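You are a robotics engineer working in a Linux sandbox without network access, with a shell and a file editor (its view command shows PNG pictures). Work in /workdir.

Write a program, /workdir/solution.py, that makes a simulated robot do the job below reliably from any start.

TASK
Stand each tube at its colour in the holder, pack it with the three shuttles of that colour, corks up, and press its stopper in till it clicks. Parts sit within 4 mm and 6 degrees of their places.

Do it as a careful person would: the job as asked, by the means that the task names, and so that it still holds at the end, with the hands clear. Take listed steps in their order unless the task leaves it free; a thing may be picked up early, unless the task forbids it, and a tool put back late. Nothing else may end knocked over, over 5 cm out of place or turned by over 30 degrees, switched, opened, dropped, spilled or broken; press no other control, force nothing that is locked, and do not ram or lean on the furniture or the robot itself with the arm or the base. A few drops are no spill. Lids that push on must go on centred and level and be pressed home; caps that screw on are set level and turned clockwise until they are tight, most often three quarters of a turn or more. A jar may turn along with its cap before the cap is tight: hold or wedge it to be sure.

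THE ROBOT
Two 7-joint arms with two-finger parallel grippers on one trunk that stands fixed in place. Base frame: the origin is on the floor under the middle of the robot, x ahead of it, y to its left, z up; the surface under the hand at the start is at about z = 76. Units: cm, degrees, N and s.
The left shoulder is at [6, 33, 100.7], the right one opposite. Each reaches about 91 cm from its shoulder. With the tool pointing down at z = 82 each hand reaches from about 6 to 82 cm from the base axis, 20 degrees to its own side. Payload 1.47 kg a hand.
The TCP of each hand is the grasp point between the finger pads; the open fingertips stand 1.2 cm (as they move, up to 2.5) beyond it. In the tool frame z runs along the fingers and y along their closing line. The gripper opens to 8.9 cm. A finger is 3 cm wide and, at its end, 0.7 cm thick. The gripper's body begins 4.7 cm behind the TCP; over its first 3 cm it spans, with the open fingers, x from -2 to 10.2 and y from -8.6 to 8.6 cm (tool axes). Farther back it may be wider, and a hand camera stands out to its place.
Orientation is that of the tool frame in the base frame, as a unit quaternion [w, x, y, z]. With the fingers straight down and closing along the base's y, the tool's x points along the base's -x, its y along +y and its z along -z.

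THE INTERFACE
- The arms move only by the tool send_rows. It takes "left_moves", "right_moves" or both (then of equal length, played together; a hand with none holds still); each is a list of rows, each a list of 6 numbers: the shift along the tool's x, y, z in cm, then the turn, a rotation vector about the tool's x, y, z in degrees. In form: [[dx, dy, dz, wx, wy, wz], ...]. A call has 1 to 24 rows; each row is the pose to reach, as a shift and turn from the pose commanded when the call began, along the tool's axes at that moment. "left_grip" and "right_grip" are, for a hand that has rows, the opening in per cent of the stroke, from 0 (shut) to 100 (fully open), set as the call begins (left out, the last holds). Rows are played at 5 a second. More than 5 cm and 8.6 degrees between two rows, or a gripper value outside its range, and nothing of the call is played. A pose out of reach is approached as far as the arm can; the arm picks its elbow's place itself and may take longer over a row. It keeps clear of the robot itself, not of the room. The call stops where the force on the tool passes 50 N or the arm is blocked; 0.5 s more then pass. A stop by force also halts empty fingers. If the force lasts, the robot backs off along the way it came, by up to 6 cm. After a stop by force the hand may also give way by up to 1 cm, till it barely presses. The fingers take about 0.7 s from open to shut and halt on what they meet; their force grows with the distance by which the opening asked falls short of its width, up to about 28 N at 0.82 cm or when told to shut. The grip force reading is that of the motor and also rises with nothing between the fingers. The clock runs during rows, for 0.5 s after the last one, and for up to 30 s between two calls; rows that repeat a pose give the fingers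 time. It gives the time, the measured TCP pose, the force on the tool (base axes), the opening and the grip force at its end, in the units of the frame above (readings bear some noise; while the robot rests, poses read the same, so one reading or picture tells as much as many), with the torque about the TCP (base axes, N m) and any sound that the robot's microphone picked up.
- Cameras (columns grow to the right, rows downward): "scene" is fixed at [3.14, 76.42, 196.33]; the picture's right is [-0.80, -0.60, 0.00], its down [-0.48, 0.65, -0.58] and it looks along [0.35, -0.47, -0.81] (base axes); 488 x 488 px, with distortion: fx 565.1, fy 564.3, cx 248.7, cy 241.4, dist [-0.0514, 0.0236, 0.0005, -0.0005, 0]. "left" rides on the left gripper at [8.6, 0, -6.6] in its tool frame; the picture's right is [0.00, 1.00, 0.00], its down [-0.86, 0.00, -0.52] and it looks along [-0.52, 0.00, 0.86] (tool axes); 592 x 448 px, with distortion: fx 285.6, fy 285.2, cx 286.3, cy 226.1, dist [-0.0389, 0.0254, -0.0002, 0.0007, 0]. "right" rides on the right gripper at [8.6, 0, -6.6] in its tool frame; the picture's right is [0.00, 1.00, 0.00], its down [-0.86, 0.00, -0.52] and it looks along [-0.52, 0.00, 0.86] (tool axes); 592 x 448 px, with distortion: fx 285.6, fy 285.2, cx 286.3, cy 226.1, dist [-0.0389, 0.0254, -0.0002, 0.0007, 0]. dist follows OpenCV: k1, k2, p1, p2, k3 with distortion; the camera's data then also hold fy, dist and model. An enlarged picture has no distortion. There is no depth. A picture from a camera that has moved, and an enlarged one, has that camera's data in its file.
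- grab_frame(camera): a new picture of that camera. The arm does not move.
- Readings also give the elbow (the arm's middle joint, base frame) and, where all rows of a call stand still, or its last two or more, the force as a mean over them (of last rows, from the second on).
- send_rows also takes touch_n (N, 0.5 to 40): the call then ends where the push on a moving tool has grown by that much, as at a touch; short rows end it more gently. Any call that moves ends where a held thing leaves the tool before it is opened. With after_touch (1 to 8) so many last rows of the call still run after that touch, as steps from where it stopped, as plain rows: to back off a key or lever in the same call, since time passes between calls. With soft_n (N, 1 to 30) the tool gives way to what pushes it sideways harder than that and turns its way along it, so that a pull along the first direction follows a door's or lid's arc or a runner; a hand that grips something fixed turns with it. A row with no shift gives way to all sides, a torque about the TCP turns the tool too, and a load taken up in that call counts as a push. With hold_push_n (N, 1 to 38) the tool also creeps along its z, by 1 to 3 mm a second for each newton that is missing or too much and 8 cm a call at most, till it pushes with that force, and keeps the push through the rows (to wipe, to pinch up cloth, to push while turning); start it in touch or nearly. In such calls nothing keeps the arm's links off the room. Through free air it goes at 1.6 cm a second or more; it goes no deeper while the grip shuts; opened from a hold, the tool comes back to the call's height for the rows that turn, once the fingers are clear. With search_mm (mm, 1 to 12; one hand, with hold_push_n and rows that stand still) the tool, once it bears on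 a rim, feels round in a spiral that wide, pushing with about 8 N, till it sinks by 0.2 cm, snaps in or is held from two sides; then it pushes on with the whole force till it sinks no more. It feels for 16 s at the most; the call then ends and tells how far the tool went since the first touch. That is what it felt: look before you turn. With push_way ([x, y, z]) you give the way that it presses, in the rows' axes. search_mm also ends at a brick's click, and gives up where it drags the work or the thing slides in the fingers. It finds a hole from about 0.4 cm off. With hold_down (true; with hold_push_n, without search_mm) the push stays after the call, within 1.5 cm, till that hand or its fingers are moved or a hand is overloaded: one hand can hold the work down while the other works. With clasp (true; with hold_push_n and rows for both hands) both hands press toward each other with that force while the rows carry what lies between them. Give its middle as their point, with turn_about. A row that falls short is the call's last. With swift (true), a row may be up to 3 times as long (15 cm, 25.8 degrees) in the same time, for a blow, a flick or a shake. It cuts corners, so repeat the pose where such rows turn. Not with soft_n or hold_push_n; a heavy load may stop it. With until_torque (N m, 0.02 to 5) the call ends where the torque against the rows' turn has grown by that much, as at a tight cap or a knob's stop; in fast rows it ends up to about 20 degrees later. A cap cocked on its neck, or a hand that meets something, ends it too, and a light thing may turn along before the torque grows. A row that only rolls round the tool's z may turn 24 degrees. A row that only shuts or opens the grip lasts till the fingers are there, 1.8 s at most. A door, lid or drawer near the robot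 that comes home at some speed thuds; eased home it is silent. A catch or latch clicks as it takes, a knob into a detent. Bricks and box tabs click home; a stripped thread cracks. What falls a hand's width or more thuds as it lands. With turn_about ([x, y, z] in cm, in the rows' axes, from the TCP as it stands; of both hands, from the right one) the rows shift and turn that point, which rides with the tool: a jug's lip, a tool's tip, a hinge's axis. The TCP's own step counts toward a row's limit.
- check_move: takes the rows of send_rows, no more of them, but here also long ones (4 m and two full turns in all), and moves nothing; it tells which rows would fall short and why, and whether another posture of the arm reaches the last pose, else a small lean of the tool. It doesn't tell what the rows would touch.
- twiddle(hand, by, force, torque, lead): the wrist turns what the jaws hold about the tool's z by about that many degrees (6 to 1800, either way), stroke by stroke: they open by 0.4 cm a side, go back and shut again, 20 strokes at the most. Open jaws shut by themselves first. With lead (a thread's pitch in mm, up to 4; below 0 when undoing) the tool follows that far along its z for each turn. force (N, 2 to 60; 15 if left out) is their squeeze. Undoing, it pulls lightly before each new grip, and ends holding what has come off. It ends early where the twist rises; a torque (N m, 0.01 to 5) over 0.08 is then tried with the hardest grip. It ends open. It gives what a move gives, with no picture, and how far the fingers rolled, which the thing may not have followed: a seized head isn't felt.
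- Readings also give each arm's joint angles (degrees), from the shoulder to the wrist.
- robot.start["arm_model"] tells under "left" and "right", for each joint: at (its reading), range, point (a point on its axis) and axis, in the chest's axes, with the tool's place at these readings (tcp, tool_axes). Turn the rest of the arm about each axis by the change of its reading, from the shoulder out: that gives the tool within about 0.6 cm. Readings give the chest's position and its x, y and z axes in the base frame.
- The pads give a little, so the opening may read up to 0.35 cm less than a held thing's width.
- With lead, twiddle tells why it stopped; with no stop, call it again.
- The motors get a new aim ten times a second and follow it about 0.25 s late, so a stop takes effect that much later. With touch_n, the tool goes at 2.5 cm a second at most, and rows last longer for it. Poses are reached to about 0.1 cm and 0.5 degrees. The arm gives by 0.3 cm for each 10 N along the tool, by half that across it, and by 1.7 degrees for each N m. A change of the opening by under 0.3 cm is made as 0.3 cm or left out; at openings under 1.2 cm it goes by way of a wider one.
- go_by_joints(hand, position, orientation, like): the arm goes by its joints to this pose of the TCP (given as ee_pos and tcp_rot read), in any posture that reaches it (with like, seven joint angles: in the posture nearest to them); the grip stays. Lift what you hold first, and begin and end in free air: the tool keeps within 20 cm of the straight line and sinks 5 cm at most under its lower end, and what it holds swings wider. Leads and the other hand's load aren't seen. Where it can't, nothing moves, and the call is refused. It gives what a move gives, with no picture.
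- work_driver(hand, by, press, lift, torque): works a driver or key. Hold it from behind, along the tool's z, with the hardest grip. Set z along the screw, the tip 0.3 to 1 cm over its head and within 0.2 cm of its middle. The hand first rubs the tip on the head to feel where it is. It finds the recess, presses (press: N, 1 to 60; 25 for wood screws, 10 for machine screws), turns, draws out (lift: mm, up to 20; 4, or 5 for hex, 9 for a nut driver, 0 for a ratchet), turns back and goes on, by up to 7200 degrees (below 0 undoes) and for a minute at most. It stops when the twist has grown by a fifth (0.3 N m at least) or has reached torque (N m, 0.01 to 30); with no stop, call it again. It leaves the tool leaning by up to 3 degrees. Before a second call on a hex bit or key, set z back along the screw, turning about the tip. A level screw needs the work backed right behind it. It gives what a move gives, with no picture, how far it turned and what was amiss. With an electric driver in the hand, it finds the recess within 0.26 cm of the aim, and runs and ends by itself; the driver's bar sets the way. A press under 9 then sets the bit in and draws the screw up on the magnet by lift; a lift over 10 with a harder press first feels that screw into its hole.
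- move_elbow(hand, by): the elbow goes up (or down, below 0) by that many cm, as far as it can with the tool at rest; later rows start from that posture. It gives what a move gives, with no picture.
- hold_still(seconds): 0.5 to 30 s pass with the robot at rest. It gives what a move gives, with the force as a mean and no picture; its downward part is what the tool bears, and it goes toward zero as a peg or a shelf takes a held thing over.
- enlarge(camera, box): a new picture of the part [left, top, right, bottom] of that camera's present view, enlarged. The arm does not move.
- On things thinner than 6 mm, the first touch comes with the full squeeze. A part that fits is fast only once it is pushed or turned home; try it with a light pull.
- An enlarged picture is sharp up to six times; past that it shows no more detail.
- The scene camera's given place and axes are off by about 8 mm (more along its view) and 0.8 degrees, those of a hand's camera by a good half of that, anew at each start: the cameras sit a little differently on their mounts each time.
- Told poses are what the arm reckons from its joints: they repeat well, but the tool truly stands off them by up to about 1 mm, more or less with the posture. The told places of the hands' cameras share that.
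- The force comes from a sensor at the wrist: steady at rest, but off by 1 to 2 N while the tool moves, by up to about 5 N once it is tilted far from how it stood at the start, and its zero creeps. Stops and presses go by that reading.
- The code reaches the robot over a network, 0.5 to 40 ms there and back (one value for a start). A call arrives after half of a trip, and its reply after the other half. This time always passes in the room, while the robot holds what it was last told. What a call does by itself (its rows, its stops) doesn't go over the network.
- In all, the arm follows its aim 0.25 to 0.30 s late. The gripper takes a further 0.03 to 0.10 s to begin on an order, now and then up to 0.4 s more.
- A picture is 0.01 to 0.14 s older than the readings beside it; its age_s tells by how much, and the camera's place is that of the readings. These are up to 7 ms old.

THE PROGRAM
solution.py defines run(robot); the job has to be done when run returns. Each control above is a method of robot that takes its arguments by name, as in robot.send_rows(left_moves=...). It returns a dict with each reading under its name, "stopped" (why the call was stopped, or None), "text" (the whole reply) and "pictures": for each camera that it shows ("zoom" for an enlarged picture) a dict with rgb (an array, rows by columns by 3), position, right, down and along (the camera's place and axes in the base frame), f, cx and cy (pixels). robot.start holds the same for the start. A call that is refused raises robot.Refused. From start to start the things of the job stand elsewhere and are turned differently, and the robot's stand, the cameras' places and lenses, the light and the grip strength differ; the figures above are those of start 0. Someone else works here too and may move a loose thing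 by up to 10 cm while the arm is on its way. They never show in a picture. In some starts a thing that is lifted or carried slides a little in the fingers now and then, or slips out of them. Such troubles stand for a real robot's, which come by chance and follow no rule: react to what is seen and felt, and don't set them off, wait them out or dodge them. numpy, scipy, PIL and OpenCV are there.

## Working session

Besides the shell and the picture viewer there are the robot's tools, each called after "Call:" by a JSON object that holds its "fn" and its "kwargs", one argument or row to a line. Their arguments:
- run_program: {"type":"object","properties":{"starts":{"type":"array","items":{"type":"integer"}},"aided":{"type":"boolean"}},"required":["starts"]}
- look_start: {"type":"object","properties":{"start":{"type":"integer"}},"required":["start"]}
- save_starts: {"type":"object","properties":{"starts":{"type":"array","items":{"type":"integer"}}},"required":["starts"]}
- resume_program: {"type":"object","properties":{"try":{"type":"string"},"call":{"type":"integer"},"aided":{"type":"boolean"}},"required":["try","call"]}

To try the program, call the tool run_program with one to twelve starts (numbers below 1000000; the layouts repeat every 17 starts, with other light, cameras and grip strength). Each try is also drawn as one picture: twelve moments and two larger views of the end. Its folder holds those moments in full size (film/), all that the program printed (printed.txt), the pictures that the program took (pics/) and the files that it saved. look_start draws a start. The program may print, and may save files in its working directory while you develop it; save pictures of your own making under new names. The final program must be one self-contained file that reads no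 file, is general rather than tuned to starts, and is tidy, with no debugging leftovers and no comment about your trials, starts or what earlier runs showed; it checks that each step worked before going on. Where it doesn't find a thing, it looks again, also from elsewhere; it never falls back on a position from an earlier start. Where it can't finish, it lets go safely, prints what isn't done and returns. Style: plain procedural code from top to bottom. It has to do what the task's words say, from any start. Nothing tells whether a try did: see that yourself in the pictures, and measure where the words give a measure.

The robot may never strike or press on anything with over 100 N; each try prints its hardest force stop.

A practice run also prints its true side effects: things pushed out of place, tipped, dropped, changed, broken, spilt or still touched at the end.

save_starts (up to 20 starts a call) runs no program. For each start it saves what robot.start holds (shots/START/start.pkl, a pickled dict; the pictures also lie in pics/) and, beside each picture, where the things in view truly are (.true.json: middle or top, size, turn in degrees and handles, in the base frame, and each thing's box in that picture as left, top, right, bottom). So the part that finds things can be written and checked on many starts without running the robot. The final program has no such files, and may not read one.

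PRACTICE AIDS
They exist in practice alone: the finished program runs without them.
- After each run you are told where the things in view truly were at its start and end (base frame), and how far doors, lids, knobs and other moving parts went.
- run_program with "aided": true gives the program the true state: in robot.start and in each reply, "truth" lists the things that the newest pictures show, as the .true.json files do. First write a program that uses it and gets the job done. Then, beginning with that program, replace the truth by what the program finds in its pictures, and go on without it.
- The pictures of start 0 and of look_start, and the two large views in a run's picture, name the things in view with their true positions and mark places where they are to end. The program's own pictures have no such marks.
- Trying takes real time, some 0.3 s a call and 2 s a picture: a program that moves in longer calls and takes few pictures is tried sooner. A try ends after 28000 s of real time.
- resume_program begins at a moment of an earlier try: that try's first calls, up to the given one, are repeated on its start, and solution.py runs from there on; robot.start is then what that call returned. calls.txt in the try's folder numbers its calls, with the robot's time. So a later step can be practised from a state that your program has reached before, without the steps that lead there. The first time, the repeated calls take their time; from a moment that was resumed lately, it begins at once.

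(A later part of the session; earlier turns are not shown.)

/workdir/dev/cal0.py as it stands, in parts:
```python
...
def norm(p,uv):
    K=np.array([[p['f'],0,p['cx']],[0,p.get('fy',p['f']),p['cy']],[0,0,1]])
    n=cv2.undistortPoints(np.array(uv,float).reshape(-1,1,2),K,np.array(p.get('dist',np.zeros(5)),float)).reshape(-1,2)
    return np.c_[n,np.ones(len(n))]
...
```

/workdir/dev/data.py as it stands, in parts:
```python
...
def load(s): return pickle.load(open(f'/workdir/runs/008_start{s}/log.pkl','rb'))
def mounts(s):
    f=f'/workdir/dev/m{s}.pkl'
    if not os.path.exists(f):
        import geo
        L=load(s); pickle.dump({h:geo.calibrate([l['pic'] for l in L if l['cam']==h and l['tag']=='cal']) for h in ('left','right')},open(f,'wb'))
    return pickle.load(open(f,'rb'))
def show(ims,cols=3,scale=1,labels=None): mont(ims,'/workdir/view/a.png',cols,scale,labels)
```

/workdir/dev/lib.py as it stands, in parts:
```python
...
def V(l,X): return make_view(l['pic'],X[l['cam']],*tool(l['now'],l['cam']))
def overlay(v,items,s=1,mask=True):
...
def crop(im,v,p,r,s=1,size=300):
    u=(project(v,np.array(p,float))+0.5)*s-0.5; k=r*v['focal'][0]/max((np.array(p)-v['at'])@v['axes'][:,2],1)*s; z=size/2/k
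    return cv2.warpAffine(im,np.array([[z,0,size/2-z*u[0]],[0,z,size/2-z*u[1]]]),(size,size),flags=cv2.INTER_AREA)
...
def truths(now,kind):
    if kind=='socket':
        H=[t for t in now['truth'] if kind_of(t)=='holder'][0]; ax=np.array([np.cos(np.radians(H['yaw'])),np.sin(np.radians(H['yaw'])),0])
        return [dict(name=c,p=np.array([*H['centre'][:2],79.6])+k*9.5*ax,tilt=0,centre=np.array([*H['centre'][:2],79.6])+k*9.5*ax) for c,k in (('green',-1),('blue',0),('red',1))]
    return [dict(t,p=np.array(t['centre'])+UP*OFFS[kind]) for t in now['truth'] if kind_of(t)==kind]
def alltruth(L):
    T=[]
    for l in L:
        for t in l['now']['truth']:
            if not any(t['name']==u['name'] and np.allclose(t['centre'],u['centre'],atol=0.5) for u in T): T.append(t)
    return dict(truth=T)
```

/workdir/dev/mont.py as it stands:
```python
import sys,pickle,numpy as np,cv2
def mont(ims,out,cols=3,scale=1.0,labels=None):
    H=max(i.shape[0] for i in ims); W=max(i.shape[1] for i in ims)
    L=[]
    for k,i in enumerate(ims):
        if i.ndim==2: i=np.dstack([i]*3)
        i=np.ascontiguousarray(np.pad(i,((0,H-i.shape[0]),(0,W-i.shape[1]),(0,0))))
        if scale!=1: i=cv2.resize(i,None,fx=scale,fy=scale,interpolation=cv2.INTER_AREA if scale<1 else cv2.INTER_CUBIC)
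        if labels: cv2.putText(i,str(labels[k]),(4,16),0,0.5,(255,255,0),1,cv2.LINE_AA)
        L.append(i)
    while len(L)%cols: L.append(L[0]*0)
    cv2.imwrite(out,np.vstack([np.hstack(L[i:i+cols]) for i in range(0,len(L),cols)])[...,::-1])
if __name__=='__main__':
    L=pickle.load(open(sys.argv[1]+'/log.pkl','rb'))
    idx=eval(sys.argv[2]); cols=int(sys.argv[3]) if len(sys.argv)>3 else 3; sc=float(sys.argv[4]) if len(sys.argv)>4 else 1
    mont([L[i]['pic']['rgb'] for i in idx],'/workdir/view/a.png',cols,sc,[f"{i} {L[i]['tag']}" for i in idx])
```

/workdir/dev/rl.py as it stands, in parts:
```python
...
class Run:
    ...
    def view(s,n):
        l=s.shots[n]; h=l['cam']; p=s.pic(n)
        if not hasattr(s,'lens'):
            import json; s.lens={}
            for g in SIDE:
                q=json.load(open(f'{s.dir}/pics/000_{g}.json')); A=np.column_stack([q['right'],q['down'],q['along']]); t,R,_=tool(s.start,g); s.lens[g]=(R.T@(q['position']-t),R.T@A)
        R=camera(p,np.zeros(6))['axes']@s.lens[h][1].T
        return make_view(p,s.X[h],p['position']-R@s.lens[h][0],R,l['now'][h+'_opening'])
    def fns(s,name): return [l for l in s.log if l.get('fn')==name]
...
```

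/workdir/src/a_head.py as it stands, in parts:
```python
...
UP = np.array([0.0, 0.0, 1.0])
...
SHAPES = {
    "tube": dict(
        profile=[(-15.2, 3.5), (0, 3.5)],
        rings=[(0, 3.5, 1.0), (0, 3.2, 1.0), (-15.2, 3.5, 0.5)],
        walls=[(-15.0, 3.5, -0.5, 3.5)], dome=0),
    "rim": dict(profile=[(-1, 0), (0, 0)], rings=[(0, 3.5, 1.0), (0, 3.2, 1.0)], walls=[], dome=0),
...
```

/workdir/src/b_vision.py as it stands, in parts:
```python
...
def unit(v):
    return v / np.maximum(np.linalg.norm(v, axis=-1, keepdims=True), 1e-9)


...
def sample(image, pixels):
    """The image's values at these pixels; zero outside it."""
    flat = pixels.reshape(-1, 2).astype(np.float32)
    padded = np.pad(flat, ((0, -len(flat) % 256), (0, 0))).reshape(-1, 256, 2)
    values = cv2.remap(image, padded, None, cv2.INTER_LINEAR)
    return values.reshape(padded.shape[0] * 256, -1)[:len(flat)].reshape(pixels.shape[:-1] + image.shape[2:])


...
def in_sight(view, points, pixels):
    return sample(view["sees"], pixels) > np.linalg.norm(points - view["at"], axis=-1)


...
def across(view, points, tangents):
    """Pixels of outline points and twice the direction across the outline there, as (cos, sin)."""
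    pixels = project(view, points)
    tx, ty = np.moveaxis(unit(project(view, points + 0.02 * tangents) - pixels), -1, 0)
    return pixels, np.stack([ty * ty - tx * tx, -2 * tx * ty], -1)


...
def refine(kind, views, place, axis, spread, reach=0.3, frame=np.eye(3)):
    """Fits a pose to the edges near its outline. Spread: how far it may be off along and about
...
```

```bash
cd /workdir/dev; cat data.py; cat t9.py | head -40; python3 - <<'E'
from data import *
L=load(0)
for i,l in enumerate(L): print(i,l['cam'],{k:(v if not isinstance(v,(dict,list)) or k=='kw' else '') for k,v in l.items() if k not in('pic','now','cam')}, l['pic']['rgb'].shape, l['now'][l['cam']+'_opening'])
E
```

```text
import pickle,os,numpy as np,sys
sys.path.insert(0,'/workdir/dev')
from mont import mont
STARTS=[0,1,2,4,5,6,7,9,10,11,13,15]
def load(s): return pickle.load(open(f'/workdir/runs/008_start{s}/log.pkl','rb'))
def mounts(s):
    f=f'/workdir/dev/m{s}.pkl'
    if not os.path.exists(f):
        import geo
        L=load(s); pickle.dump({h:geo.calibrate([l['pic'] for l in L if l['cam']==h and l['tag']=='cal']) for h in ('left','right')},open(f,'wb'))
    return pickle.load(open(f,'rb'))
def show(ims,cols=3,scale=1,labels=None): mont(ims,'/workdir/view/a.png',cols,scale,labels)
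from lib import *
ims=[];lab=[]
for s in STARTS:
    L=load(s); X=mounts(s); T=alltruth(L); t0=time.time()
    views=[V(l,X) for l in L[:5]+L[11:16]]
    P,S=ring_peaks(views,np.array([62,5,84.2]),np.array([28,64]),(1.3,),60); o=[]
    for t in truths(T,'shuttle'):
        d=np.linalg.norm((P-t['p'])[:,:2],axis=1); i=d.argmin(); vs=facing(views,P[i]); f=fit_standing('shuttle',vs,P[i])
        tint=shares(vs,f['place'],f['axis'],(-0.75,1.28),(-0.25,1.28)); k=COLOURS.index(t['name'].split('-')[0])
        o.append((i if d[i]<1.5 else -1,f['score'],tint[k],np.delete(tint[:3],k).max()))
        if i>14 or d[i]>1.5 or f['score']<0.5 or f['colour']!=COLOURS[k]:
            print('  ',s,t['name'],t['centre'],t['tilt'],i,d[i].round(1),f['score'].round(2),tint)
            for v in vs[:3]: ims.append(crop(overlay(v,[('shuttle',f['place'],f['axis'])],3),v,t['centre'],6,3,250)); lab.append(s)
    o=np.array(o); print(s,o[:,0].max(),o[:,1].min().round(2),o[:,2].min().round(2),o[:,3].max().round(2))
show(ims[:30],6,1,lab)
0 left {'tag': 'cal', 'aim': (array([ 42.,  40., 110.]), array([[ 0.93969262,  0.        ,  0.34202014],
       [ 0.        , -1.        ,  0.        ],
       [ 0.34202014,  0.        , -0.93969262]]))} (448, 592, 3) 8.88
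1 left {'tag': 'cal', 'aim': (array([ 58.,  44., 110.]), array([[ 7.09406480e-01,  5.00000000e-01,  4.96731765e-01],
       [ 4.09576022e-01, -8.66025404e-01,  2.86788218e-01],
       [ 5.73576436e-01,  2.77555756e-17, -8.19152044e-01]]))} (448, 592, 3) 8.88
2 left {'tag': 'cal', 'aim': (array([ 64.,  26., 110.]), array([[ 8.62729916e-01, -8.71557427e-02,  4.98097349e-01],
       [-7.54790873e-02, -9.96194698e-01, -4.35778714e-02],
       [ 5.00000000e-01, -6.93889390e-18, -8.66025404e-01]]))} (448, 592, 3) 8.88
3 left {'tag': 'cal', 'aim': (array([ 60.,   4., 108.]), array([[ 7.19846310e-01, -3.42020143e-01,  6.04022774e-01],
       [-2.62002630e-01, -9.39692621e-01, -2.19846310e-01],
       [ 6.42787610e-01,  2.77555756e-17, -7.66044443e-01]]))} (448, 592, 3) 8.88
4 left {'tag': 'cal', 'aim': (array([ 48.,  14., 110.]), array([[ 0.69427204, -0.64278761,  0.32374437],
       [-0.58256342, -0.76604444, -0.27165378],
       [ 0.42261826,  0.        , -0.90630779]]))} (448, 592, 3) 8.88
5 left {'tag': 'near short red tube', 'aim': (array([ 52.57360538,  40.36306523, 100.        ]), array([[ 0.85540138,  0.15615579,  0.49386622],
       [ 0.13523489, -0.98773244,  0.0780779 ],
       [ 0.5       ,  0.        , -0.8660254 ]])), 'thing': ''} (448, 592, 3) 8.48
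6 left {'tag': 'above short red tube', 'aim': (array([ 57.51226756,  41.14384421, 100.        ]), array([[ 0.85540138,  0.15615579,  0.49386622],
       [ 0.13523489, -0.98773244,  0.0780779 ],
       [ 0.5       ,  0.        , -0.8660254 ]])), 'thing': ''} (450, 592, 3) 8.48
7 left {'tag': 'near white tube stopper', 'aim': (array([40.86741338, 52.56401   , 98.        ]), array([[ 0.790389  ,  0.48933167,  0.36856444],
       [ 0.4434851 , -0.87209777,  0.2068005 ],
       [ 0.42261826,  0.        , -0.90630779]])), 'thing': ''} (448, 592, 3) 4.49
8 left {'tag': 'above white tube stopper', 'aim': (array([45.22790223, 55.01066833, 98.        ]), array([[ 0.790389  ,  0.48933167,  0.36856444],
       [ 0.4434851 , -0.87209777,  0.2068005 ],
       [ 0.42261826,  0.        , -0.90630779]])), 'thing': ''} (450, 592, 3) 4.49
9 left {'tag': 'near white tube stopper', 'aim': (array([43.89764489, 39.92194427, 98.        ]), array([[ 0.8915584 ,  0.17967595,  0.41574051],
       [ 0.16284172, -0.98372585,  0.07593434],
       [ 0.42261826,  0.        , -0.90630779]])), 'thing': ''} (448, 592, 3) 4.49
10 left {'tag': 'above white tube stopper', 'aim': (array([48.81627415, 40.82032405, 98.        ]), array([[ 0.8915584 ,  0.17967595,  0.41574051],
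       [ 0.16284172, -0.98372585,  0.07593434],
       [ 0.42261826,  0.        , -0.90630779]])), 'thing': ''} (450, 592, 3) 4.49
11 right {'tag': 'cal', 'aim': (array([ 42., -40., 110.]), array([[ 0.93969262,  0.        ,  0.34202014],
       [ 0.        , -1.        ,  0.        ],
       [ 0.34202014,  0.        , -0.93969262]]))} (448, 592, 3) 8.88
12 right {'tag': 'cal', 'aim': (array([ 58., -44., 110.]), array([[ 7.09406480e-01, -5.00000000e-01,  4.96731765e-01],
       [-4.09576022e-01, -8.66025404e-01, -2.86788218e-01],
       [ 5.73576436e-01, -2.77555756e-17, -8.19152044e-01]]))} (448, 592, 3) 8.88
13 right {'tag': 'cal', 'aim': (array([ 64., -26., 110.]), array([[ 8.62729916e-01,  8.71557427e-02,  4.98097349e-01],
       [ 7.54790873e-02, -9.96194698e-01,  4.35778714e-02],
       [ 5.00000000e-01,  6.93889390e-18, -8.66025404e-01]]))} (448, 592, 3) 8.88
14 right {'tag': 'cal', 'aim': (array([ 60.,  -4., 108.]), array([[ 7.19846310e-01,  3.42020143e-01,  6.04022774e-01],
       [ 2.62002630e-01, -9.39692621e-01,  2.19846310e-01],
       [ 6.42787610e-01, -2.77555756e-17, -7.66044443e-01]]))} (448, 592, 3) 8.88
15 right {'tag': 'cal', 'aim': (array([ 48., -14., 110.]), array([[ 0.69427204,  0.64278761,  0.32374437],
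       [ 0.58256342, -0.76604444,  0.27165378],
       [ 0.42261826,  0.        , -0.90630779]]))} (448, 592, 3) 8.88
16 right {'tag': 'near red-band shuttle', 'aim': (array([ 37.02356029, -30.75079188,  93.        ]), array([[ 0.81700766,  0.07231021,  0.57207492],
       [ 0.05923306, -0.99738219,  0.04147543],
       [ 0.57357644,  0.        , -0.81915204]])), 'thing': ''} (448, 592, 3) 4.88
17 right {'tag': 'above red-band shuttle', 'aim': (array([ 45.00261781, -30.17231021,  93.        ]), array([[ 0.81700766,  0.07231021,  0.57207492],
       [ 0.05923306, -0.99738219,  0.04147543],
       [ 0.57357644,  0.        , -0.81915204]])), 'thing': ''} (450, 592, 3) 4.88
18 right {'tag': 'near green-band shuttle', 'aim': (array([ 43.63935155, -15.49523607,  93.        ]), array([[ 7.42756874e-01,  4.21692897e-01,  5.20083962e-01],
       [ 3.45430598e-01, -9.06738717e-01,  2.41873109e-01],
       [ 5.73576436e-01, -2.77555756e-17, -8.19152044e-01]])), 'thing': ''} (448, 592, 3) 4.88
19 right {'tag': 'above green-band shuttle', 'aim': (array([ 50.89326128, -12.1216929 ,  93.        ]), array([[ 7.42756874e-01,  4.21692897e-01,  5.20083962e-01],
       [ 3.45430598e-01, -9.06738717e-01,  2.41873109e-01],
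       [ 5.73576436e-01, -2.77555756e-17, -8.19152044e-01]])), 'thing': ''} (450, 592, 3) 4.88
20 right {'tag': 'near blue-band shuttle', 'aim': (array([ 51.20960998, -15.45597225,  93.        ]), array([[ 0.76366724,  0.36177469,  0.53472556],
       [ 0.29634848, -0.93226556,  0.20750544],
       [ 0.57357644,  0.        , -0.81915204]])), 'thing': ''} (448, 592, 3) 4.88
21 right {'tag': 'above blue-band shuttle', 'aim': (array([ 58.66773444, -12.56177469,  93.        ]), array([[ 0.76366724,  0.36177469,  0.53472556],
       [ 0.29634848, -0.93226556,  0.20750544],
       [ 0.57357644,  0.        , -0.81915204]])), 'thing': ''} (450, 592, 3) 4.88
```

```bash
cd /workdir/dev; cat > t12.py <<'E'
from rl import *
ims=[]
for name,ns in (('011_start0',[32,33,39,40]),('011_start9',[76,78])):
    r=Run(name)
    for n in ns:
        v=r.view(n); (p,a),sc=[l for l in r.fns('fit_held') if l['n']==n][0]['res']
        P=v['tcp']+v['frame']@p; A=v['frame']@a
        ims.append(crop(overlay(v,[('shuttle',P,A)],2,False),v,P-4*A,4.2,2,520))
show(ims,3,1)
E
python3 t12.py
```

```text
(no output)
```

View /workdir/view/a.png

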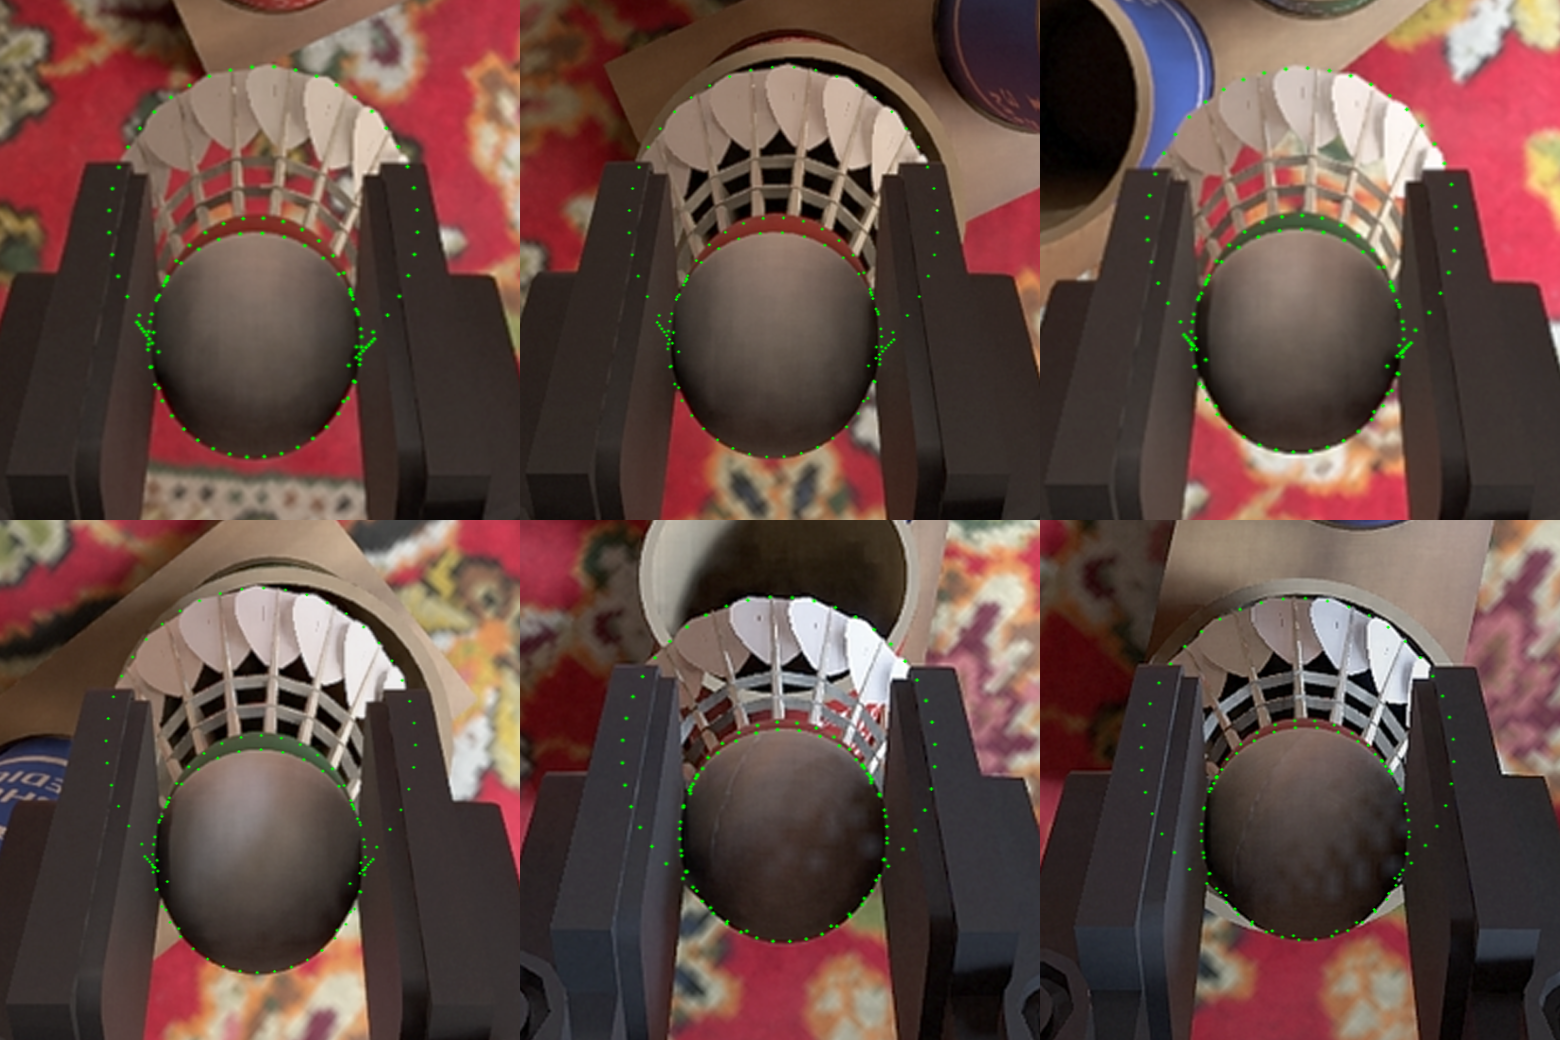

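```bash
cd /workdir/dev; cat > t13.py <<'E'
from rl import *
H=np.arange(-8.2,0.6,0.05); T=np.linspace(0,2*np.pi,240,endpoint=False)
prof=np.array(SHAPES['shuttle']['profile'])
def rad(h): return np.where(h<-1,1.2+(-1-h)*(3.02-1.2)/6.25,np.interp(h,*prof.T))
def unwrap(v,P,A):
    f=unit((v['at']-P)-((v['at']-P)@A)*A); g=np.cross(A,f)
    out=np.cos(T-np.pi)[:,None]*f+np.sin(T-np.pi)[:,None]*g; tan=np.cross(A,out)
    pts=P+H[:,None,None]*A+rad(H)[:,None,None]*out
    px,nrm=across(v,pts,np.broadcast_to(tan,pts.shape))
    N=unit(out+0.29*A); fac=(unit(v['at']-pts)*N).sum(-1)
    ok=in_sight(v,pts,px)&(fac>0.15)
    return sample(v['rgb'],px),(sample(v['fine'],px)*nrm).sum(-1),ok
rows=[];ims=[]
S=[]
for name,ns in (('011_start0',[32,33,39,40,46,47]),('011_start9',[76,78])):
    r=Run(name)
    for n in ns:
        v=r.view(n); (p,a),sc=[l for l in r.fns('fit_held') if l['n']==n][0]['res']
        S.append(('held',v,v['tcp']+v['frame']@p,v['frame']@a))
for s in STARTS:
    L=load(s); X=mounts(s); TT=alltruth(L)
    for i in (16,18,20):
        vs=[V(L[i],X),V(L[i+1],X)]
        t=min(truths(TT,'shuttle'),key=lambda t:np.linalg.norm(t['p'][:2]-vs[1]['tcp'][:2]))
        if t['tilt']>0: continue
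        p,a=refine('shuttle',vs,t['p'],UP,(.1,.1,.05,.1,.1,1),0.15)
        S+=[('near',vs[0],p,a),('above',vs[1],p,a)]
import collections; acc=collections.defaultdict(list)
for k,v,P,A in S:
    im,e,ok=unwrap(v,P,A); acc[k].append((e*ok).sum(1)/(ok.sum(1)+1))
    if len(acc[k])<5: ims.append(cv2.resize((im*ok[...,None])[::-1].astype(np.uint8),None,fx=1.6,fy=1.6))
show(ims,4,1)
for i in range(0,len(H),2): print('%.2f'%H[i],*['%5.2f'%np.mean(acc[k],0)[i] for k in acc],end=' | ' if i%6!=4 else '\n')
E
python3 t13.py
```

```text
-8.20  0.24  0.31  0.19 | -8.10  0.24  0.31  0.21 | -8.00  0.26  0.33  0.23
-7.90  0.29  0.35  0.27 | -7.80  0.35  0.40  0.33 | -7.70  0.42  0.46  0.41
-7.60  0.51  0.52  0.51 | -7.50  0.63  0.58  0.61 | -7.40  0.71  0.62  0.68
-7.30  0.78  0.64  0.72 | -7.20  0.81  0.64  0.72 | -7.10  0.76  0.62  0.68
-7.00  0.58  0.58  0.60 | -6.90  0.30  0.50  0.47 | -6.80  0.06  0.41  0.33
-6.70 -0.07  0.30  0.19 | -6.60 -0.12  0.20  0.09 | -6.50 -0.15  0.12  0.03
-6.40 -0.17  0.06 -0.01 | -6.30 -0.19  0.02 -0.03 | -6.20 -0.19 -0.01 -0.05
-6.10 -0.21 -0.05 -0.07 | -6.00 -0.23 -0.07 -0.08 | -5.90 -0.24 -0.10 -0.09
-5.80 -0.24 -0.12 -0.10 | -5.70 -0.23 -0.13 -0.10 | -5.60 -0.23 -0.14 -0.10
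-5.50 -0.23 -0.15 -0.10 | -5.40 -0.23 -0.16 -0.10 | -5.30 -0.24 -0.17 -0.10
-5.20 -0.23 -0.17 -0.09 | -5.10 -0.22 -0.17 -0.09 | -5.00 -0.21 -0.17 -0.08
-4.90 -0.22 -0.16 -0.08 | -4.80 -0.22 -0.15 -0.08 | -4.70 -0.20 -0.14 -0.08
-4.60 -0.19 -0.12 -0.06 | -4.50 -0.19 -0.08 -0.04 | -4.40 -0.18 -0.03 -0.01
-4.30 -0.14  0.06  0.02 | -4.20 -0.10  0.16  0.04 | -4.10 -0.10  0.25  0.03
-4.00 -0.12  0.31  0.01 | -3.90 -0.11  0.35  0.03 | -3.80 -0.07  0.35  0.08
-3.70 -0.01  0.33  0.17 | -3.60  0.06  0.26  0.23 | -3.50  0.10  0.17  0.21
-3.40  0.03  0.10  0.12 | -3.30 -0.06  0.13  0.08 | -3.20  0.15  0.21  0.13
-3.10  0.41  0.27  0.26 | -3.00  0.47  0.24  0.36 | -2.90  0.26  0.16  0.35
-2.80  0.01  0.17  0.13 | -2.70  0.29  0.26  0.04 | -2.60  0.35  0.27  0.15
-2.50  0.21  0.16  0.20 | -2.40 -0.03  0.00  0.18 | -2.30 -0.21 -0.06  0.08
-2.20  0.04  0.01  0.08 | -2.10  0.37  0.07  0.24 | -2.00  0.41  0.05  0.34
-1.90  0.19 -0.05  0.33 | -1.80 -0.05 -0.08  0.16 | -1.70  0.12 -0.03  0.13
-1.60  0.16 -0.01  0.22 | -1.50 -0.05 -0.02  0.22 | -1.40 -0.20 -0.00  0.20
-1.30  0.24  0.05  0.27 | -1.20  0.58  0.13  0.41 | -1.10  0.61  0.22  0.52
-1.00  0.51  0.32  0.54 | -0.90  0.62  0.23  0.47 | -0.80  0.58  0.27  0.51
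-0.70  0.55  0.33  0.54 | -0.60  0.52  0.42  0.59 | -0.50  0.50  0.52  0.63
-0.40  0.55  0.61  0.67 | -0.30  0.67  0.67  0.71 | -0.20  0.78  0.71  0.75
-0.10  0.82  0.73  0.77 | 0.00  0.82  0.74  0.79 | 0.10  0.70  0.73  0.81
0.20  0.20  0.67  0.78 | 0.30  0.05  0.54  0.63 | 0.40 -0.05  0.39  0.41
0.50 -0.11  0.27  0.28 | 
```

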